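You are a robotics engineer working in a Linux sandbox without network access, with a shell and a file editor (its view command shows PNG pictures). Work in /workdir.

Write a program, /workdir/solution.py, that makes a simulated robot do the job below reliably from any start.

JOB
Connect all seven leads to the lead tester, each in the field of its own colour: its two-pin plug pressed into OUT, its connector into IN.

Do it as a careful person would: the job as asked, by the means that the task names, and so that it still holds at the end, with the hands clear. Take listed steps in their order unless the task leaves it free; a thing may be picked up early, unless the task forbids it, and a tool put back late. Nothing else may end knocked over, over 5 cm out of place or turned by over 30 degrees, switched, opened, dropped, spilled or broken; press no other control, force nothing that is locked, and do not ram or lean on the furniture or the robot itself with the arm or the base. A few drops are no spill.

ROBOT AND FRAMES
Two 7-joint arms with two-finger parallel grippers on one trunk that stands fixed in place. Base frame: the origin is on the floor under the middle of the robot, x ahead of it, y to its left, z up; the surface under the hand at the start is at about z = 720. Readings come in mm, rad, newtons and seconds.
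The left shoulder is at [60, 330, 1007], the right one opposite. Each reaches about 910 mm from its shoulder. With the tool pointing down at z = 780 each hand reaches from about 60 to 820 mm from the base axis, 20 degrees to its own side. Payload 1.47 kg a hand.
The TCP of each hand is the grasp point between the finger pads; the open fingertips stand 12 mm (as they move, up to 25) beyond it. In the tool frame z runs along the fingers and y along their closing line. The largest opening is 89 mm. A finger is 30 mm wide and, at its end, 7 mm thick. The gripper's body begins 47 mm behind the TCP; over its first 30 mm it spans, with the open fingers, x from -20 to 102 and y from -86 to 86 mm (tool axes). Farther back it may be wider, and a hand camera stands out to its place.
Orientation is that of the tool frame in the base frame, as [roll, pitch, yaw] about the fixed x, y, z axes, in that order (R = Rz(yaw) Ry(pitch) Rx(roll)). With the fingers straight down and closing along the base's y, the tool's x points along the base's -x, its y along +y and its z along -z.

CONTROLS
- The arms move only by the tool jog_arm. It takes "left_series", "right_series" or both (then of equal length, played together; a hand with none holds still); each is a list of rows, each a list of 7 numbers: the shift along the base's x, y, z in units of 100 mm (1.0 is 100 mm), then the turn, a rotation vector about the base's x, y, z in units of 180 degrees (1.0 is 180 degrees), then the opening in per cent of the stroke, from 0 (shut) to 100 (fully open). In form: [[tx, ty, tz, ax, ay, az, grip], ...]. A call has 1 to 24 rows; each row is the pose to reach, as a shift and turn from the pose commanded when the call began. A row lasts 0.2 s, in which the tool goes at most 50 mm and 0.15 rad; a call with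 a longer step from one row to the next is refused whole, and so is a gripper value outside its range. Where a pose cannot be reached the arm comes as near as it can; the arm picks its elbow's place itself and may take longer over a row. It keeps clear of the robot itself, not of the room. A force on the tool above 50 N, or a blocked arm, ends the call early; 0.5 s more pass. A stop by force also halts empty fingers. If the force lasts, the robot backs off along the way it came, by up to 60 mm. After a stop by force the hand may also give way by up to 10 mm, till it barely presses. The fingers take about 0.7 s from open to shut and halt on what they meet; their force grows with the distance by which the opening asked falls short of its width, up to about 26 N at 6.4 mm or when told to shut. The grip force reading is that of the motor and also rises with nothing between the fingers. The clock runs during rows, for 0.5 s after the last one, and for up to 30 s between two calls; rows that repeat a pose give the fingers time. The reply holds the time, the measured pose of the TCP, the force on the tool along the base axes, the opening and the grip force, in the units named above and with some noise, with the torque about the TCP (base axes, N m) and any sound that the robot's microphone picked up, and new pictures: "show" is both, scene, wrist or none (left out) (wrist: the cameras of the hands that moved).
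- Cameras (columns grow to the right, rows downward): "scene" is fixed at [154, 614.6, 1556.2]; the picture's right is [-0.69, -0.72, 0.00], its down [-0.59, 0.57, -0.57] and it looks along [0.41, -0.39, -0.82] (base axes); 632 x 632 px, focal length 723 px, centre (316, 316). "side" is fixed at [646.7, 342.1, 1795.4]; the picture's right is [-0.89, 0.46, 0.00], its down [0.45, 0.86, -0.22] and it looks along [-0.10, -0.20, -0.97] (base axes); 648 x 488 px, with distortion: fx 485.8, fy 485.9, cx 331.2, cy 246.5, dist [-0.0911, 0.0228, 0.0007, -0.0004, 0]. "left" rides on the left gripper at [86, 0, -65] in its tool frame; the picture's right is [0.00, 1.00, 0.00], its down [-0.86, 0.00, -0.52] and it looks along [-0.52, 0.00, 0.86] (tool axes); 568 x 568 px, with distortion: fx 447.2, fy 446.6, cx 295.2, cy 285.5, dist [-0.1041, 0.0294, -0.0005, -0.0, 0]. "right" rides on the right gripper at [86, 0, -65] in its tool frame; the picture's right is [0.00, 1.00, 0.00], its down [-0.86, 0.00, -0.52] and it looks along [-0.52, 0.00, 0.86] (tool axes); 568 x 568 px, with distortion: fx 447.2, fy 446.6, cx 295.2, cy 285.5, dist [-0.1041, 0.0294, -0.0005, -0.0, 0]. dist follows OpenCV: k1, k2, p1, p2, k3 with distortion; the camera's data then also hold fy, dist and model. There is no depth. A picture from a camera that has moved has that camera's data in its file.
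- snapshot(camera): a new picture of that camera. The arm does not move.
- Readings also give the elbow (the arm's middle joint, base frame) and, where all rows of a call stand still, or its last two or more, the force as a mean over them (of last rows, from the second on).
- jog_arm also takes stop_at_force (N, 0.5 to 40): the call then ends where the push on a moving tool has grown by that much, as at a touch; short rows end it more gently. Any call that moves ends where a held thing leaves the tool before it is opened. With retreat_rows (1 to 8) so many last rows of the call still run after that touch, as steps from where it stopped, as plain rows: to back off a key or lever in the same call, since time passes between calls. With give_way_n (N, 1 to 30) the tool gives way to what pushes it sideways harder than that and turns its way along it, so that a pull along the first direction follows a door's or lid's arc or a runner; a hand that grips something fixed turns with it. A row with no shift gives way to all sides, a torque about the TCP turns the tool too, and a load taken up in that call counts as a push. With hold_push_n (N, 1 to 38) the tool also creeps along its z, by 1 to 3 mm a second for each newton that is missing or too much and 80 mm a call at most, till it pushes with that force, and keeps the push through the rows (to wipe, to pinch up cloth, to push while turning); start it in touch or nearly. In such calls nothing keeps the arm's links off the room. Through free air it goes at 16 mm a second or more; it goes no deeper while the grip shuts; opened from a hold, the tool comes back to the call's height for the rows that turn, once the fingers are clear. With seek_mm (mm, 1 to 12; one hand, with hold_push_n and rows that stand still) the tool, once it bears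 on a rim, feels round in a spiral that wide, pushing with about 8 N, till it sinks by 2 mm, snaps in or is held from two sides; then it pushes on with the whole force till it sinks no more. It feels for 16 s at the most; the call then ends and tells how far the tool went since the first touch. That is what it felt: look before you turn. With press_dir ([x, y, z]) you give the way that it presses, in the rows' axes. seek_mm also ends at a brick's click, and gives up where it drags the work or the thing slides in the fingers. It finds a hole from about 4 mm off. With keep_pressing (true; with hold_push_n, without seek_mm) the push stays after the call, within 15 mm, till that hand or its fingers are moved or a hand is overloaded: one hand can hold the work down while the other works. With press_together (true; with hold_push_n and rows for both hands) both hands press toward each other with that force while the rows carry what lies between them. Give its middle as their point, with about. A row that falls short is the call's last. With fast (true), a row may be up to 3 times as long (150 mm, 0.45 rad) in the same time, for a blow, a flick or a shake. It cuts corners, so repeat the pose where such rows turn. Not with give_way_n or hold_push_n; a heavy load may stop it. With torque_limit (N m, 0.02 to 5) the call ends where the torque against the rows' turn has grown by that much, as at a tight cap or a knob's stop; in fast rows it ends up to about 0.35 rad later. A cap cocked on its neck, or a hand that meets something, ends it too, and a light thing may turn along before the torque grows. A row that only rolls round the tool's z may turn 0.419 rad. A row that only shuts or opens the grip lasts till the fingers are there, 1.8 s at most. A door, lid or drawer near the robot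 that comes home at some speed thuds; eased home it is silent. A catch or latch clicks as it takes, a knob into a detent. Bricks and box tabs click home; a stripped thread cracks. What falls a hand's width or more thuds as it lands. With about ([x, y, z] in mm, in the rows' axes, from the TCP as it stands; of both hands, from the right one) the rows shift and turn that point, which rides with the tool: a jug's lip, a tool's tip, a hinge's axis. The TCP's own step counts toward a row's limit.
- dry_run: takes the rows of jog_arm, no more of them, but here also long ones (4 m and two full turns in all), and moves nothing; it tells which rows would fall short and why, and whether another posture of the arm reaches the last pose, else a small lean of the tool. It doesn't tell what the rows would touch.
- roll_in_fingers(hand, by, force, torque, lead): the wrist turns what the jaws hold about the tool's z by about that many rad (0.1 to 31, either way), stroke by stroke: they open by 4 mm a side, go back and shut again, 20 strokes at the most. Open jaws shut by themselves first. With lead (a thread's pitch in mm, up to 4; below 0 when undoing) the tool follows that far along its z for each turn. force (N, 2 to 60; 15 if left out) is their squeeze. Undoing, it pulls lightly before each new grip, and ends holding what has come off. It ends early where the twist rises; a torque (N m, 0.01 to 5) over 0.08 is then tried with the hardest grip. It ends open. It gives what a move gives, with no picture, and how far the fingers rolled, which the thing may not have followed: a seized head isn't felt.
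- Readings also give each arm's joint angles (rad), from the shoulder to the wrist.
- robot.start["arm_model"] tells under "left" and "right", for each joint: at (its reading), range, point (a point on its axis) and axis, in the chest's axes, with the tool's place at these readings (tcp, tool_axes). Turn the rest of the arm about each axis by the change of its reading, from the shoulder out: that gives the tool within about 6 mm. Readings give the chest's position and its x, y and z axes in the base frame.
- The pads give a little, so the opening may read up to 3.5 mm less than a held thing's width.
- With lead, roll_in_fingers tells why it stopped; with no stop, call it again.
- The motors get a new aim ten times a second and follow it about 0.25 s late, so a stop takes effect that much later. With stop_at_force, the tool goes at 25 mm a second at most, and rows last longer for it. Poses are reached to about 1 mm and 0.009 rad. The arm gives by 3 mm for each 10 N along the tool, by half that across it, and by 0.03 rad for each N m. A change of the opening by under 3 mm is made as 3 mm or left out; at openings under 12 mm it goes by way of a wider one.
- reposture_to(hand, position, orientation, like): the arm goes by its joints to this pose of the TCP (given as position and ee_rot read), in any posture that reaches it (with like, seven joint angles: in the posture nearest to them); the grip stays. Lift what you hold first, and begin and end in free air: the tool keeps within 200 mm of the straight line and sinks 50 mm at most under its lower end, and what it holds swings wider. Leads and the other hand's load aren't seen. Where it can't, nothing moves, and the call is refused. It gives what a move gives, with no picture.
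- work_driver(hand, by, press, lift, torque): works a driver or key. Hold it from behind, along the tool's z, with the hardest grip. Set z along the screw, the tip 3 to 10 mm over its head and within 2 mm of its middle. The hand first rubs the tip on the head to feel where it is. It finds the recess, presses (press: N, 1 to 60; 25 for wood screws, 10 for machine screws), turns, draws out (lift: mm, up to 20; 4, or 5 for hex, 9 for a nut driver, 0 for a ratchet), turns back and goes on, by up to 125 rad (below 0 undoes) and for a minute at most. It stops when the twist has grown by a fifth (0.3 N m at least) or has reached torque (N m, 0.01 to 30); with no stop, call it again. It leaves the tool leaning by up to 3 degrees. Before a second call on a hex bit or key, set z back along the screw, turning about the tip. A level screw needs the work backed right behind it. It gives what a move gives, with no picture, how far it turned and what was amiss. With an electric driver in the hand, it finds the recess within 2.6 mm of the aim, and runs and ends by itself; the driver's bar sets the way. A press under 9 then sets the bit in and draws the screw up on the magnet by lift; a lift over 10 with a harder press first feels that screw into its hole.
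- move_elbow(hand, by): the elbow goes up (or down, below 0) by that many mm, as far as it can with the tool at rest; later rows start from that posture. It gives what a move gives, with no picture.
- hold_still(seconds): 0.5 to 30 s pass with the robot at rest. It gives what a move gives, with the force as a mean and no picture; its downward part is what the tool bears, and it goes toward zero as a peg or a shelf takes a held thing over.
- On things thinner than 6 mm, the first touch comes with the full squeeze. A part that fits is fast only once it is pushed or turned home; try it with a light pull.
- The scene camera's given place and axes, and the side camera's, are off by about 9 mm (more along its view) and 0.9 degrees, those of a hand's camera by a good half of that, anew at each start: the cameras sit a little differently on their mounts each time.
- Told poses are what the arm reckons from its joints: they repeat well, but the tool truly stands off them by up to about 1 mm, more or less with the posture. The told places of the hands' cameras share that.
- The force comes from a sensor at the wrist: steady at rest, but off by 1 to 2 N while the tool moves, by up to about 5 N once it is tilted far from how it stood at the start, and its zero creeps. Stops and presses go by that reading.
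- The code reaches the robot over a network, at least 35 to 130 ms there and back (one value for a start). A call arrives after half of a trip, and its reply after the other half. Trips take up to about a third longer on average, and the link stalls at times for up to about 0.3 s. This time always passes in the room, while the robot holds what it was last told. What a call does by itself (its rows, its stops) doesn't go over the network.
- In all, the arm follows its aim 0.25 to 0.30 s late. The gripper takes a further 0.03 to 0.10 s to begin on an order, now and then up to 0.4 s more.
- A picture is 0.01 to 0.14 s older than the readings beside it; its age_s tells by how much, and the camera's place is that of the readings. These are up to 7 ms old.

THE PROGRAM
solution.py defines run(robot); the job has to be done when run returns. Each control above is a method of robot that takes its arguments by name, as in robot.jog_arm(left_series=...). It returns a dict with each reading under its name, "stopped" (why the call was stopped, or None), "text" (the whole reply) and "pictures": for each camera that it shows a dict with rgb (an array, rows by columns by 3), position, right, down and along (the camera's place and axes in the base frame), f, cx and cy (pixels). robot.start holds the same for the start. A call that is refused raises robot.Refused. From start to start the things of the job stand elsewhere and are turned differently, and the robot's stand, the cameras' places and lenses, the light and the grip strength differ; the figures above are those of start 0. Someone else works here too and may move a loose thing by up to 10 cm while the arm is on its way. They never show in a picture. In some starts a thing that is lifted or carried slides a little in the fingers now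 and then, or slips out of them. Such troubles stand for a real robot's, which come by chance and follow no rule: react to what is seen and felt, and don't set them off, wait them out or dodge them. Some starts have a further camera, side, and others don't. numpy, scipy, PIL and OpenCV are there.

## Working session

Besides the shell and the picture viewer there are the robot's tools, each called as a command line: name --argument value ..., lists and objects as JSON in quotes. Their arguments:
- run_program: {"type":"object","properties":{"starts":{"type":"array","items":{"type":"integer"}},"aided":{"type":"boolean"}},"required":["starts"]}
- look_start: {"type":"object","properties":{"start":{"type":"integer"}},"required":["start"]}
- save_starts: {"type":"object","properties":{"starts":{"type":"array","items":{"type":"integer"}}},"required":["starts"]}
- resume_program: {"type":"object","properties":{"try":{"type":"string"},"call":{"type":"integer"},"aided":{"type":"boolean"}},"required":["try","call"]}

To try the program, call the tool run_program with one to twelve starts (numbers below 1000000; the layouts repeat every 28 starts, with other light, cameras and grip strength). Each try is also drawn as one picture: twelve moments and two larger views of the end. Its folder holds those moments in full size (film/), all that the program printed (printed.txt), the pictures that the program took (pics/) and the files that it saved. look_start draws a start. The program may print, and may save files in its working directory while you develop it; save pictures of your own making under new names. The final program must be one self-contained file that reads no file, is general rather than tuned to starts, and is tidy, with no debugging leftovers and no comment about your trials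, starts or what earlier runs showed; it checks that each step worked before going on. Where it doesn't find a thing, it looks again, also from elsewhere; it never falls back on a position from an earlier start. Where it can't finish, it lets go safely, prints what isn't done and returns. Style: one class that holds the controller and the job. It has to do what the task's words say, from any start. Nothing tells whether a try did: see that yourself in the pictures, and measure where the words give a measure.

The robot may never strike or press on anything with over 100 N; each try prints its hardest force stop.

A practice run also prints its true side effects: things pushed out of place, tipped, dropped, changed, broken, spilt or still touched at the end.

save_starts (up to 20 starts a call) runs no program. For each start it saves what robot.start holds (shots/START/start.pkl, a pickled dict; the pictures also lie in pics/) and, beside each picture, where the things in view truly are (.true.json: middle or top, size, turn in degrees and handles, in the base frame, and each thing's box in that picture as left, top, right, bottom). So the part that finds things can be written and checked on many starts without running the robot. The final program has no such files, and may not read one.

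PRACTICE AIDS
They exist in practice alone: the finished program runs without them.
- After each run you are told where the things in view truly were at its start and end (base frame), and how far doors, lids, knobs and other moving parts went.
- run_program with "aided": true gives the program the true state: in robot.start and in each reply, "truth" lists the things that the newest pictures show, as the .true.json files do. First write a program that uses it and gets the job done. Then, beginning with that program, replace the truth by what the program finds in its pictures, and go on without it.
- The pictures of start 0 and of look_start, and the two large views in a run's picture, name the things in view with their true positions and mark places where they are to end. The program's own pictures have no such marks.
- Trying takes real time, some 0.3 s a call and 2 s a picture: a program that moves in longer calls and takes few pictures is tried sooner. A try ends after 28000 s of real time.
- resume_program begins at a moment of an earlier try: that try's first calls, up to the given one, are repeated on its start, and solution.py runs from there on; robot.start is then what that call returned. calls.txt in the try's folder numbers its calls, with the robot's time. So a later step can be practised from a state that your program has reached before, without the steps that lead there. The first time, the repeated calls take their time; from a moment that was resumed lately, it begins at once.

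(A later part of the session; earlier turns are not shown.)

run_program --starts '[8,9,10,11,12,13,14,15,16,17,18,19]' --aided true

```text
start 8: the program ran to its end; ended at 1202 s after 620 calls; force stops 0; side effects: none; picture: runs/030_start8/film.png
truly, at the start (base frame, mm): black lead middle [704.0, -223.0, 724.0]; black lead plug middle [676.0, -122.0, 727.0], turned 11.0 degrees; black lead connector middle [727.0, -114.0, 727.0], turned 11.0 degrees; red lead middle [729.0, 424.0, 723.0]; red lead plug middle [736.0, 312.0, 727.0], turned -163.0 degrees; red lead connector middle [785.0, 329.0, 727.0], turned -163.0 degrees; white lead middle [542.0, -320.0, 723.0]; white lead plug middle [494.0, -218.0, 727.0], turned 12.0 degrees; white lead connector middle [545.0, -209.0, 727.0], turned 12.0 degrees; blue lead middle [409.0, 352.0, 723.0]; blue lead plug middle [392.0, 242.0, 727.0], turned -176.0 degrees; blue lead connector middle [443.0, 248.0, 727.0], turned -176.0 degrees; brown lead middle [750.0, 29.0, 723.0]; brown lead plug middle [683.0, 118.0, 727.0], turned 24.0 degrees; brown lead connector middle [731.0, 138.0, 727.0], turned 24.0 degrees; green lead middle [628.0, 408.0, 723.0]
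truly, at the end (base frame, mm): black lead middle [571.0, 228.0, 842.0]; black lead plug middle [569.0, 186.0, 786.0], turned -91.0 degrees; black lead connector middle [513.0, 186.0, 787.0], turned -90.0 degrees; red lead middle [514.0, 133.0, 805.0]; red lead plug middle [569.0, 137.0, 785.0], turned 89.0 degrees; red lead connector middle [513.0, 138.0, 787.0], turned 89.0 degrees; white lead middle [566.0, 52.0, 864.0]; white lead plug middle [568.0, 89.0, 785.0], turned 89.0 degrees; white lead connector middle [512.0, 90.0, 787.0], turned 88.0 degrees; blue lead middle [535.0, 21.0, 815.0]; blue lead plug middle [568.0, 41.0, 785.0], turned 89.0 degrees; blue lead connector middle [512.0, 42.0, 787.0], turned 89.0 degrees; brown lead middle [559.0, -41.0, 822.0]; brown lead plug middle [567.0, -7.0, 785.0], turned 89.0 degrees; brown lead connector middle [511.0, -6.0, 787.0], turned 89.0 degrees; green lead middle [522.0, -71.0, 806.0]

start 9: the program ran to its end; ended at 1063 s after 561 calls; force stops 0; side effects: none; picture: runs/030_start9/film.png
truly, at the start (base frame, mm): black lead middle [640.0, -243.0, 723.0]; black lead plug middle [605.0, -137.0, 727.0], turned 5.0 degrees; black lead connector middle [657.0, -134.0, 727.0], turned 5.0 degrees; red lead middle [714.0, 464.0, 723.0]; red lead plug middle [720.0, 351.0, 727.0], turned -163.0 degrees; red lead connector middle [769.0, 368.0, 727.0], turned -163.0 degrees; white lead middle [447.0, -248.0, 723.0]; white lead plug middle [452.0, -137.0, 727.0], turned -15.0 degrees; white lead connector middle [501.0, -152.0, 727.0], turned -15.0 degrees; blue lead middle [382.0, 339.0, 723.0]; blue lead plug middle [379.0, 227.0, 727.0], turned -168.0 degrees; blue lead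 connector middle [430.0, 239.0, 727.0], turned -168.0 degrees; brown lead middle [771.0, 0.0, 723.0]; brown lead plug middle [726.0, 102.0, 727.0], turned 11.0 degrees; brown lead connector middle [777.0, 110.0, 727.0], turned 11.0 degrees; green lead middle [638.0, 487.0, 723.0]
truly, at the end (base frame, mm): black lead middle [524.0, 269.0, 794.0]; black lead plug middle [578.0, 260.0, 785.0], turned 99.0 degrees; black lead connector middle [523.0, 251.0, 787.0], turned 99.0 degrees; red lead middle [544.0, 189.0, 822.0]; red lead plug middle [586.0, 212.0, 785.0], turned 99.0 degrees; red lead connector middle [531.0, 203.0, 788.0], turned 99.0 degrees; white lead middle [603.0, 130.0, 856.0]; white lead plug middle [593.0, 165.0, 785.0], turned 99.0 degrees; white lead connector middle [537.0, 156.0, 787.0], turned 97.0 degrees; blue lead middle [560.0, 89.0, 808.0]; blue lead plug middle [600.0, 117.0, 785.0], turned 99.0 degrees; blue lead connector middle [544.0, 109.0, 787.0], turned 98.0 degrees; brown lead middle [603.0, 34.0, 819.0]; brown lead plug middle [607.0, 70.0, 785.0], turned 99.0 degrees; brown lead connector middle [552.0, 62.0, 787.0], turned 97.0 degrees; green lead middle [573.0, -2.0, 806.0]

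start 10: the program ran to its end; ended at 1087 s after 560 calls; force stops 0; side effects: none; picture: runs/030_start10/film.png
truly, at the start (base frame, mm): black lead middle [630.0, -324.0, 723.0]; black lead plug middle [604.0, -215.0, 727.0], turned 0.0 degrees; black lead connector middle [656.0, -217.0, 727.0], turned 0.0 degrees; red lead middle [814.0, 372.0, 723.0]; red lead plug middle [746.0, 283.0, 727.0], turned 157.0 degrees; red lead connector middle [794.0, 264.0, 727.0], turned 157.0 degrees; white lead middle [547.0, -281.0, 723.0]; white lead plug middle [471.0, -200.0, 727.0], turned 30.0 degrees; white lead connector middle [517.0, -175.0, 727.0], turned 30.0 degrees; blue lead middle [548.0, 446.0, 723.0]; blue lead plug middle [494.0, 348.0, 727.0], turned 165.0 degrees; blue lead connector middle [545.0, 336.0, 727.0], turned 165.0 degrees; brown lead middle [813.0, 10.0, 723.0]; brown lead plug middle [741.0, 95.0, 727.0], turned 27.0 degrees; brown lead connector middle [788.0, 117.0, 727.0], turned 27.0 degrees; green lead middle [668.0, 439.0, 723.0]
truly, at the end (base frame, mm): black lead middle [583.0, 183.0, 868.0]; black lead plug middle [578.0, 210.0, 785.0], turned 96.0 degrees; black lead connector middle [522.0, 204.0, 787.0], turned 95.0 degrees; red lead middle [530.0, 153.0, 807.0]; red lead plug middle [583.0, 162.0, 785.0], turned 96.0 degrees; red lead connector middle [528.0, 157.0, 787.0], turned 95.0 degrees; white lead middle [593.0, 85.0, 866.0]; white lead plug middle [588.0, 115.0, 785.0], turned 96.0 degrees; white lead connector middle [532.0, 109.0, 787.0], turned 95.0 degrees; blue lead middle [565.0, 42.0, 815.0]; blue lead plug middle [593.0, 67.0, 785.0], turned 96.0 degrees; blue lead connector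 middle [538.0, 61.0, 787.0], turned 95.0 degrees; brown lead middle [593.0, -16.0, 818.0]; brown lead plug middle [598.0, 19.0, 785.0], turned 96.0 degrees; brown lead connector middle [543.0, 14.0, 787.0], turned 95.0 degrees; green lead middle [559.0, -50.0, 805.0]

start 11: the program ran to its end; ended at 2266 s after 1000 calls; force stops 0; side effects: none; picture: runs/030_start11/film.png
truly, at the start (base frame, mm): black lead middle [629.0, -314.0, 723.0]; black lead plug middle [601.0, -206.0, 727.0], turned 1.0 degrees; black lead connector middle [653.0, -207.0, 727.0], turned 1.0 degrees; red lead middle [725.0, 428.0, 723.0]; red lead plug middle [726.0, 316.0, 727.0], turned -166.0 degrees; red lead connector middle [776.0, 331.0, 727.0], turned -166.0 degrees; white lead middle [397.0, -313.0, 723.0]; white lead plug middle [412.0, -203.0, 727.0], turned -21.0 degrees; white lead connector middle [460.0, -223.0, 727.0], turned -21.0 degrees; blue lead middle [453.0, 430.0, 723.0]; blue lead plug middle [431.0, 320.0, 727.0], turned -178.0 degrees; blue lead connector middle [483.0, 324.0, 727.0], turned -178.0 degrees; brown lead middle [704.0, -28.0, 723.0]; brown lead plug middle [708.0, 84.0, 727.0], turned -15.0 degrees; brown lead connector middle [758.0, 68.0, 727.0], turned -15.0 degrees; green lead middle [699.0, 308.0, 723.0]
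truly, at the end (base frame, mm): black lead middle [549.0, 175.0, 871.0]; black lead plug middle [541.0, 190.0, 785.0], turned 97.0 degrees; black lead connector middle [486.0, 183.0, 787.0], turned 97.0 degrees; red lead middle [553.0, 111.0, 811.0]; red lead plug middle [548.0, 143.0, 785.0], turned 97.0 degrees; red lead connector middle [492.0, 136.0, 787.0], turned 97.0 degrees; white lead middle [559.0, 57.0, 863.0]; white lead plug middle [554.0, 95.0, 785.0], turned 97.0 degrees; white lead connector middle [498.0, 88.0, 787.0], turned 96.0 degrees; blue lead middle [534.0, 16.0, 825.0]; blue lead plug middle [560.0, 48.0, 785.0], turned 97.0 degrees; blue lead connector middle [504.0, 41.0, 787.0], turned 96.0 degrees; brown lead middle [543.0, -47.0, 835.0]; brown lead plug middle [566.0, 0.0, 785.0], turned 97.0 degrees; brown lead connector middle [510.0, -7.0, 787.0], turned 96.0 degrees; green lead middle [594.0, -66.0, 825.0]

start 12: the program ran to its end; ended at 1158 s after 567 calls; force stops 0; side effects: none; picture: runs/030_start12/film.png
truly, at the start (base frame, mm): black lead middle [626.0, -298.0, 724.0]; black lead plug middle [611.0, -189.0, 728.0], turned -5.0 degrees; black lead connector middle [654.0, -192.0, 727.0], turned -2.0 degrees; red lead middle [796.0, 430.0, 723.0]; red lead plug middle [729.0, 339.0, 727.0], turned 157.0 degrees; red lead connector middle [778.0, 321.0, 727.0], turned 157.0 degrees; white lead middle [577.0, -303.0, 724.0]; white lead plug middle [500.0, -223.0, 727.0], turned 30.0 degrees; white lead connector middle [545.0, -196.0, 727.0], turned 30.0 degrees; blue lead middle [560.0, 462.0, 723.0]; blue lead plug middle [473.0, 391.0, 727.0], turned 142.0 degrees; blue lead connector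 middle [516.0, 361.0, 727.0], turned 142.0 degrees; brown lead middle [706.0, 113.0, 723.0]; brown lead plug middle [748.0, 216.0, 727.0], turned -35.0 degrees; brown lead connector middle [789.0, 185.0, 727.0], turned -35.0 degrees; green lead middle [666.0, 491.0, 723.0]
truly, at the end (base frame, mm): black lead middle [479.0, 190.0, 827.0]; black lead plug middle [534.0, 220.0, 785.0], turned -71.0 degrees; black lead connector middle [480.0, 203.0, 789.0], turned -71.0 degrees; red lead middle [500.0, 155.0, 807.0]; red lead plug middle [549.0, 175.0, 785.0], turned 109.0 degrees; red lead connector middle [496.0, 158.0, 787.0], turned 108.0 degrees; white lead middle [574.0, 103.0, 869.0]; white lead plug middle [565.0, 130.0, 785.0], turned 109.0 degrees; white lead connector middle [512.0, 112.0, 787.0], turned 108.0 degrees; blue lead middle [545.0, 48.0, 812.0]; blue lead plug middle [580.0, 84.0, 785.0], turned 109.0 degrees; blue lead connector middle [527.0, 66.0, 788.0], turned 108.0 degrees; brown lead middle [604.0, 4.0, 822.0]; brown lead plug middle [595.0, 39.0, 785.0], turned 109.0 degrees; brown lead connector middle [542.0, 21.0, 787.0], turned 107.0 degrees; green lead middle [580.0, -49.0, 809.0]

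start 13: the program ran to its end; ended at 1076 s after 581 calls; force stops 0; side effects: none; picture: runs/030_start13/film.png
truly, at the start (base frame, mm): black lead middle [746.0, -175.0, 723.0]; black lead plug middle [704.0, -71.0, 727.0], turned 9.0 degrees; black lead connector middle [756.0, -65.0, 727.0], turned 11.0 degrees; red lead middle [734.0, 464.0, 723.0]; red lead plug middle [733.0, 352.0, 727.0], turned -167.0 degrees; red lead connector middle [784.0, 366.0, 727.0], turned -167.0 degrees; white lead middle [484.0, -284.0, 723.0]; white lead plug middle [488.0, -172.0, 727.0], turned -15.0 degrees; white lead connector middle [538.0, -188.0, 727.0], turned -15.0 degrees; blue lead middle [435.0, 478.0, 723.0]; blue lead plug middle [414.0, 368.0, 727.0], turned -177.0 degrees; blue lead connector middle [466.0, 373.0, 727.0], turned -177.0 degrees; brown lead middle [775.0, 67.0, 723.0]; brown lead plug middle [754.0, 177.0, 727.0], turned -2.0 degrees; brown lead connector middle [806.0, 173.0, 727.0], turned -2.0 degrees; green lead middle [624.0, 467.0, 723.0]
truly, at the end (base frame, mm): black lead middle [461.0, 206.0, 808.0]; black lead plug middle [517.0, 218.0, 785.0], turned 103.0 degrees; black lead connector middle [462.0, 206.0, 787.0], turned 103.0 degrees; red lead middle [480.0, 142.0, 806.0]; red lead plug middle [527.0, 171.0, 785.0], turned 103.0 degrees; red lead connector middle [473.0, 158.0, 788.0], turned 103.0 degrees; white lead middle [560.0, 140.0, 834.0]; white lead plug middle [538.0, 124.0, 785.0], turned 103.0 degrees; white lead connector middle [483.0, 112.0, 787.0], turned 102.0 degrees; blue lead middle [511.0, 45.0, 808.0]; blue lead plug middle [548.0, 77.0, 785.0], turned 103.0 degrees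; blue lead connector middle [494.0, 65.0, 787.0], turned 102.0 degrees; brown lead middle [560.0, -5.0, 820.0]; brown lead plug middle [559.0, 31.0, 785.0], turned 103.0 degrees; brown lead connector middle [504.0, 18.0, 787.0], turned 102.0 degrees; green lead middle [529.0, -46.0, 805.0]

start 14: the program ran to its end; ended at 1240 s after 637 calls; force stops 0; side effects: none; picture: runs/030_start14/film.png
truly, at the start (base frame, mm): black lead middle [630.0, -274.0, 723.0]; black lead plug middle [604.0, -165.0, 727.0], turned 0.0 degrees; black lead connector middle [656.0, -167.0, 727.0], turned 0.0 degrees; red lead middle [838.0, 400.0, 723.0]; red lead plug middle [800.0, 294.0, 727.0], turned 174.0 degrees; red lead connector middle [852.0, 290.0, 727.0], turned 174.0 degrees; white lead middle [468.0, -297.0, 723.0]; white lead plug middle [498.0, -190.0, 727.0], turned -29.0 degrees; white lead connector middle [542.0, -216.0, 727.0], turned -29.0 degrees; blue lead middle [439.0, 423.0, 723.0]; blue lead plug middle [472.0, 316.0, 727.0], turned -150.0 degrees; blue lead connector middle [516.0, 344.0, 727.0], turned -150.0 degrees; brown lead middle [740.0, 114.0, 723.0]; brown lead plug middle [667.0, 199.0, 727.0], turned 27.0 degrees; brown lead connector middle [715.0, 222.0, 727.0], turned 27.0 degrees; green lead middle [581.0, 472.0, 723.0]
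truly, at the end (base frame, mm): black lead middle [543.0, 204.0, 871.0]; black lead plug middle [535.0, 223.0, 785.0], turned 99.0 degrees; black lead connector middle [480.0, 214.0, 787.0], turned 98.0 degrees; red lead middle [489.0, 142.0, 803.0]; red lead plug middle [543.0, 175.0, 785.0], turned 99.0 degrees; red lead connector middle [487.0, 166.0, 788.0], turned 98.0 degrees; white lead middle [556.0, 102.0, 869.0]; white lead plug middle [550.0, 128.0, 785.0], turned 99.0 degrees; white lead connector middle [495.0, 119.0, 787.0], turned 98.0 degrees; blue lead middle [517.0, 54.0, 808.0]; blue lead plug middle [557.0, 80.0, 785.0], turned 99.0 degrees; blue lead connector middle [502.0, 72.0, 787.0], turned 98.0 degrees; brown lead middle [561.0, -1.0, 817.0]; brown lead plug middle [565.0, 33.0, 785.0], turned 99.0 degrees; brown lead connector middle [509.0, 25.0, 787.0], turned 98.0 degrees; green lead middle [527.0, -24.0, 800.0]

start 15: the program ran to its end; ended at 976 s after 504 calls; force stops 0; side effects: none; picture: runs/030_start15/film.png
truly, at the start (base frame, mm): black lead middle [626.0, -274.0, 723.0]; black lead plug middle [604.0, -165.0, 727.0], turned 0.0 degrees; black lead connector middle [655.0, -168.0, 727.0], turned -4.0 degrees; red lead middle [723.0, 469.0, 723.0]; red lead plug middle [741.0, 358.0, 727.0], turned -158.0 degrees; red lead connector middle [788.0, 380.0, 727.0], turned -158.0 degrees; white lead middle [499.0, -285.0, 723.0]; white lead plug middle [444.0, -188.0, 727.0], turned 17.0 degrees; white lead connector middle [494.0, -175.0, 727.0], turned 17.0 degrees; blue lead middle [459.0, 481.0, 723.0]; blue lead plug middle [430.0, 373.0, 727.0], turned 178.0 degrees; blue lead connector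 middle [482.0, 374.0, 727.0], turned 178.0 degrees; brown lead middle [780.0, 11.0, 723.0]; brown lead plug middle [793.0, 122.0, 727.0], turned -20.0 degrees; brown lead connector middle [841.0, 103.0, 727.0], turned -20.0 degrees; green lead middle [626.0, 476.0, 723.0]
truly, at the end (base frame, mm): black lead middle [612.0, 221.0, 865.0]; black lead plug middle [618.0, 255.0, 785.0], turned 84.0 degrees; black lead connector middle [562.0, 261.0, 787.0], turned 83.0 degrees; red lead middle [554.0, 204.0, 811.0]; red lead plug middle [613.0, 207.0, 785.0], turned 84.0 degrees; red lead connector middle [557.0, 213.0, 787.0], turned 83.0 degrees; white lead middle [598.0, 119.0, 860.0]; white lead plug middle [607.0, 159.0, 785.0], turned 84.0 degrees; white lead connector middle [552.0, 165.0, 787.0], turned 83.0 degrees; blue lead middle [546.0, 115.0, 803.0]; blue lead plug middle [602.0, 111.0, 785.0], turned 84.0 degrees; blue lead connector middle [547.0, 118.0, 787.0], turned 83.0 degrees; brown lead middle [597.0, 26.0, 856.0]; brown lead plug middle [597.0, 64.0, 785.0], turned 84.0 degrees; brown lead connector middle [541.0, 70.0, 787.0], turned 83.0 degrees; green lead middle [544.0, -9.0, 803.0]

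start 16: the program ran to its end; ended at 1091 s after 576 calls; force stops 0; side effects: none; picture: runs/030_start16/film.png
truly, at the start (base frame, mm): black lead middle [628.0, -281.0, 723.0]; black lead plug middle [606.0, -171.0, 727.0], turned -2.0 degrees; black lead connector middle [658.0, -175.0, 727.0], turned -2.0 degrees; red lead middle [873.0, 314.0, 723.0]; red lead plug middle [825.0, 212.0, 727.0], turned 169.0 degrees; red lead connector middle [877.0, 204.0, 727.0], turned 169.0 degrees; white lead middle [376.0, -264.0, 723.0]; white lead plug middle [400.0, -155.0, 727.0], turned -25.0 degrees; white lead connector middle [446.0, -179.0, 727.0], turned -25.0 degrees; blue lead middle [524.0, 445.0, 723.0]; blue lead plug middle [484.0, 340.0, 727.0], turned 172.0 degrees; blue lead connector middle [536.0, 335.0, 727.0], turned 172.0 degrees; brown lead middle [708.0, -9.0, 723.0]; brown lead plug middle [731.0, 98.0, 727.0], turned -21.0 degrees; brown lead connector middle [778.0, 78.0, 727.0], turned -21.0 degrees; green lead middle [709.0, 442.0, 723.0]
truly, at the end (base frame, mm): black lead middle [539.0, 202.0, 873.0]; black lead plug middle [531.0, 214.0, 785.0], turned 106.0 degrees; black lead connector middle [477.0, 198.0, 787.0], turned 106.0 degrees; red lead middle [498.0, 150.0, 803.0]; red lead plug middle [545.0, 168.0, 785.0], turned 106.0 degrees; red lead connector middle [491.0, 151.0, 787.0], turned 106.0 degrees; white lead middle [575.0, 109.0, 862.0]; white lead plug middle [558.0, 122.0, 785.0], turned 106.0 degrees; white lead connector middle [504.0, 106.0, 787.0], turned 106.0 degrees; blue lead middle [537.0, 40.0, 804.0]; blue lead plug middle [572.0, 75.0, 785.0], turned 106.0 degrees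; blue lead connector middle [518.0, 59.0, 787.0], turned 106.0 degrees; brown lead middle [612.0, 35.0, 823.0]; brown lead plug middle [585.0, 29.0, 785.0], turned 106.0 degrees; brown lead connector middle [531.0, 14.0, 787.0], turned 106.0 degrees; green lead middle [566.0, -60.0, 804.0]

start 17: the program ran to its end; ended at 1377 s after 646 calls; force stops 0; side effects: none; picture: runs/030_start17/film.png
truly, at the start (base frame, mm): black lead middle [680.0, -324.0, 723.0]; black lead plug middle [654.0, -215.0, 727.0], turned 0.0 degrees; black lead connector middle [706.0, -217.0, 727.0], turned 0.0 degrees; red lead middle [784.0, 434.0, 723.0]; red lead plug middle [790.0, 322.0, 727.0], turned -164.0 degrees; red lead connector middle [839.0, 339.0, 727.0], turned -164.0 degrees; white lead middle [508.0, -349.0, 723.0]; white lead plug middle [542.0, -243.0, 727.0], turned -31.0 degrees; white lead connector middle [586.0, -272.0, 727.0], turned -31.0 degrees; blue lead middle [513.0, 299.0, 723.0]; blue lead plug middle [434.0, 219.0, 727.0], turned 149.0 degrees; blue lead connector middle [480.0, 194.0, 727.0], turned 149.0 degrees; brown lead middle [691.0, 57.0, 723.0]; brown lead plug middle [738.0, 158.0, 727.0], turned -38.0 degrees; brown lead connector middle [778.0, 125.0, 727.0], turned -38.0 degrees; green lead middle [589.0, 380.0, 723.0]
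truly, at the end (base frame, mm): black lead middle [617.0, 121.0, 845.0]; black lead plug middle [621.0, 173.0, 785.0], turned 95.0 degrees; black lead connector middle [565.0, 168.0, 789.0], turned 95.0 degrees; red lead middle [571.0, 116.0, 803.0]; red lead plug middle [625.0, 125.0, 785.0], turned 95.0 degrees; red lead connector middle [570.0, 119.0, 787.0], turned 94.0 degrees; white lead middle [638.0, 51.0, 865.0]; white lead plug middle [629.0, 77.0, 785.0], turned 95.0 degrees; white lead connector middle [573.0, 72.0, 787.0], turned 94.0 degrees; blue lead middle [600.0, -1.0, 810.0]; blue lead plug middle [634.0, 29.0, 785.0], turned 95.0 degrees; blue lead connector middle [578.0, 25.0, 787.0], turned 94.0 degrees; brown lead middle [661.0, -35.0, 832.0]; brown lead plug middle [638.0, -19.0, 785.0], turned 95.0 degrees; brown lead connector middle [582.0, -24.0, 787.0], turned 95.0 degrees; green lead middle [600.0, -99.0, 804.0]

start 18: the program ran to its end; ended at 1192 s after 610 calls; force stops 0; side effects: none; picture: runs/030_start18/film.png
truly, at the start (base frame, mm): black lead middle [683.0, -165.0, 723.0]; black lead plug middle [725.0, -73.0, 727.0], turned -22.0 degrees; black lead connector middle [772.0, -94.0, 727.0], turned -22.0 degrees; red lead middle [856.0, 376.0, 723.0]; red lead plug middle [782.0, 292.0, 727.0], turned 152.0 degrees; red lead connector middle [829.0, 270.0, 727.0], turned 152.0 degrees; white lead middle [392.0, -255.0, 723.0]; white lead plug middle [418.0, -147.0, 727.0], turned -27.0 degrees; white lead connector middle [464.0, -172.0, 727.0], turned -27.0 degrees; blue lead middle [519.0, 453.0, 723.0]; blue lead plug middle [454.0, 362.0, 727.0], turned 158.0 degrees; blue lead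 connector middle [503.0, 344.0, 727.0], turned 158.0 degrees; brown lead middle [619.0, 110.0, 723.0]; brown lead plug middle [661.0, 213.0, 727.0], turned -36.0 degrees; brown lead connector middle [703.0, 181.0, 727.0], turned -36.0 degrees; green lead middle [611.0, 461.0, 723.0]
truly, at the end (base frame, mm): black lead middle [481.0, 246.0, 810.0]; black lead plug middle [539.0, 257.0, 785.0], turned 96.0 degrees; black lead connector middle [483.0, 250.0, 787.0], turned 96.0 degrees; red lead middle [497.0, 160.0, 828.0]; red lead plug middle [544.0, 209.0, 785.0], turned 96.0 degrees; red lead connector middle [489.0, 203.0, 787.0], turned 95.0 degrees; white lead middle [552.0, 122.0, 861.0]; white lead plug middle [550.0, 161.0, 785.0], turned 96.0 degrees; white lead connector middle [494.0, 155.0, 787.0], turned 95.0 degrees; blue lead middle [510.0, 92.0, 811.0]; blue lead plug middle [555.0, 113.0, 785.0], turned 96.0 degrees; blue lead connector middle [499.0, 107.0, 789.0], turned 96.0 degrees; brown lead middle [558.0, 31.0, 819.0]; brown lead plug middle [560.0, 66.0, 785.0], turned 96.0 degrees; brown lead connector middle [504.0, 60.0, 787.0], turned 96.0 degrees; green lead middle [519.0, -4.0, 804.0]

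start 19: the program ran to its end; ended at 1273 s after 629 calls; force stops 0; side effects: none; picture: runs/030_start19/film.png
truly, at the start (base frame, mm): black lead middle [632.0, -270.0, 723.0]; black lead plug middle [604.0, -162.0, 727.0], turned 1.0 degrees; black lead connector middle [656.0, -163.0, 727.0], turned 1.0 degrees; red lead middle [779.0, 434.0, 723.0]; red lead plug middle [724.0, 336.0, 727.0], turned 164.0 degrees; red lead connector middle [774.0, 324.0, 727.0], turned 164.0 degrees; white lead middle [396.0, -179.0, 723.0]; white lead plug middle [403.0, -68.0, 727.0], turned -17.0 degrees; white lead connector middle [452.0, -85.0, 727.0], turned -17.0 degrees; blue lead middle [516.0, 467.0, 723.0]; blue lead plug middle [475.0, 362.0, 727.0], turned 172.0 degrees; blue lead connector middle [527.0, 357.0, 727.0], turned 172.0 degrees; brown lead middle [749.0, 34.0, 723.0]; brown lead plug middle [745.0, 146.0, 727.0], turned -12.0 degrees; brown lead connector middle [796.0, 134.0, 727.0], turned -12.0 degrees; green lead middle [724.0, 355.0, 725.0]
truly, at the end (base frame, mm): black lead middle [614.0, 223.0, 866.0]; black lead plug middle [618.0, 256.0, 785.0], turned 85.0 degrees; black lead connector middle [562.0, 261.0, 787.0], turned 83.0 degrees; red lead middle [576.0, 186.0, 814.0]; red lead plug middle [613.0, 209.0, 785.0], turned 85.0 degrees; red lead connector middle [557.0, 213.0, 787.0], turned 84.0 degrees; white lead middle [591.0, 110.0, 834.0]; white lead plug middle [609.0, 161.0, 785.0], turned 85.0 degrees; white lead connector middle [553.0, 165.0, 787.0], turned 84.0 degrees; blue lead middle [572.0, 88.0, 823.0]; blue lead plug middle [605.0, 113.0, 785.0], turned 85.0 degrees; blue lead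 connector middle [549.0, 118.0, 787.0], turned 83.0 degrees; brown lead middle [603.0, 24.0, 815.0]; brown lead plug middle [600.0, 65.0, 785.0], turned 85.0 degrees; brown lead connector middle [545.0, 70.0, 787.0], turned -96.0 degrees; green lead middle [548.0, 7.0, 807.0]
```

```bash
cd /workdir; cp -r src src_v030; wc -l src/*.py; W=2600 python dev/sum.py 030 | head -c 28000
```

```text
   146 src/a_geom.py
    68 src/a_hand.py
   160 src/b_tester.py
   194 src/c_arm.py
    54 src/d_parts.py
   258 src/e_see.py
    59 src/f_room.py
   100 src/g_grips.py
   893 src/h_job.py
  1932 total
030_start8 sim 1202 real 1219 620 calls  | grey@36 Rc ^++ | green@104 Lp ^p++ | brown@167 Lp~ Lp ^++ | blue@247 Lp ^p++ | white@320 Rc ^++ | red@382 Lp ^p+ <nosnap 456> plough+ | black@474 Rp [477:it is not where it was] loc Rc~ [489:it is not where it was] AFRESH loc Rc~ loc Lc ^++ INSPECT END [] 

030_start9 sim 1063 real 1062 561 calls  | grey@40 Rp~ Lp ^++ | green@118 Lp ^p++ | brown@184 Lp~ Lp ^++ | blue@260 Lp ^p++ | white@331 Rc ^++ | red@398 Lp ^p++ | black@469 Rp ^p++ INSPECT END [] 

030_start10 sim 1087 real 1065 560 calls  | grey@37 Rc ^++ | green@110 Lp ^p++ | brown@177 Lp~ Lp ^++ | blue@250 Lp ^p++ | white@317 Rc ^++ | red@384 Lp~ Lp ^p++ | black@480 Rc ^++ INSPECT END [] 

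030_start11 sim 2266 real 2126 1000 calls  | grey@40 Rp~ Lp ^++ | green@124 Lp ^ <nosnap 173> plough <nosnap 187> plough <nosnap 200> plough <nosnap 211> [213:it does not go in] downL ^++ | brown@272 Rc ^ [321:its hanging end is not in sight] ^ [366:its hanging end is not in sight] AFRESH downR loc Lc~t loc Lc~t Rc [451:it does not lie as it seemed to] Rc ^+ <nosnap 503> plough <nosnap 517> plough <nosnap 530> plough <nosnap 541> [543:it does not go in] downR loc PULL <569 pop> ^p++ | blue@626 Lp ^p++ | white@697 Rc ^++ | red@758 Lp ^p <nosnap 819> plough <nosnap 833> plough <nosnap 846> plough <nosnap 857> [859:it does not go in] downL ^++ | black@914 Rc ^++ INSPECT END [] 

030_start12 sim 1158 real 1210 567 calls  | grey@37 Rc ^++ | green@103 Lp ^p++ | brown@176 Lp ^++ | blue@240 Lp ^p++ | white@311 Rc ^ <nosnap 359> plough++ | red@387 Lp~ Lp ^++ | black@466 Rp~ [469:it is not where it was] loc Rp~ Lp ^++ INSPECT END [] 

030_start13 sim 1076 real 1093 581 calls  | grey@38 Rp~ Lp ^++ | green@127 Lp ^p++ | brown@206 Lp~ Lp ^++ | blue@286 Lp ^p++ | white@365 Rc ^++ | red@423 Lp ^p++ | black@501 Rp ^p++ INSPECT END [] 

030_start14 sim 1240 real 1308 637 calls  | grey@38 Rc ^ <nosnap 89> plough++ | green@130 Lp ^p+ <nosnap 192> plough <nosnap 206> shift+ | brown@214 Lp~ Lp ^ <nosnap 273> plough++ | blue@301 Lp ^p++ | white@371 Rc ^++ | red@441 Lp~ loc Rc ^+ <nosnap 542> plough+ | black@560 Rc ^++ INSPECT END [] 

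030_start15 sim 976 real 961 504 calls  | grey@39 Rc ^++ | green@97 Lp ^p++ | brown@166 Lp~ Rc ^++ | blue@244 Lp ^p++ | white@315 Rc ^++ | red@375 Lp ^++ | black@429 Rc ^++ INSPECT END [] 

030_start16 sim 1091 real 1076 576 calls  | grey@39 Lp~ Lp ^++ | green@122 Lp ^p++ | brown@197 Rc ^++ | blue@277 Lp ^p++ | white@342 Rc ^++ | red@402 loc Lp~ Lp ^++ | black@501 Rc ^++ INSPECT END [] 

030_start17 sim 1377 real 1322 646 calls  | grey@37 Rp~ Lp ^+ downR Rc+ | green@133 Lp ^p++ | brown@212 Rc <220 thud stopped> [220:row 11 (right hand): the held thing left the tool; the comma] loc Lp~k [255:row 5 (left hand): the held thing left the tool; the command] AFRESH loc Lc~ Rc ^p+ <nosnap 347> plough+ | blue@365 Lp ^p++ | white@437 Rc ^++ | red@492 Lp ^p++ | black@570 Rc ^++ INSPECT END [] 

030_start18 sim 1192 real 1195 610 calls  | grey@40 Rc ^ <nosnap 91> plough++ | green@119 Lp ^p++ | brown@189 Rc <197 thud stopped> [197:row 11 (right hand): the held thing left the tool; the comma] loc Lp~ Lp ^p++ | blue@291 Lp ^p++ | white@364 Rc ^++ | red@421 Lp~ loc Rc ^++ | black@524 Rp ^++ INSPECT END [] 

030_start19 sim 1273 real 1275 629 calls  | grey@39 Rp~ Lp ^++ | green@112 Lp ^++ | brown@179 Rp loc Rc ^p++ | blue@289 Lp ^p++ | white@361 Rc ^++ | red@426 Lp~ [435:it does not lie as it seemed to] Lp~ Lp [459:it does not lie as it seemed to] Lp [465:it does not lie as it seemed to] AFRESH Lp ^p TESTER@497 TESTER@517++ | black@533 Rc ^+ <nosnap 598> plough+ INSPECT END [] 
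```

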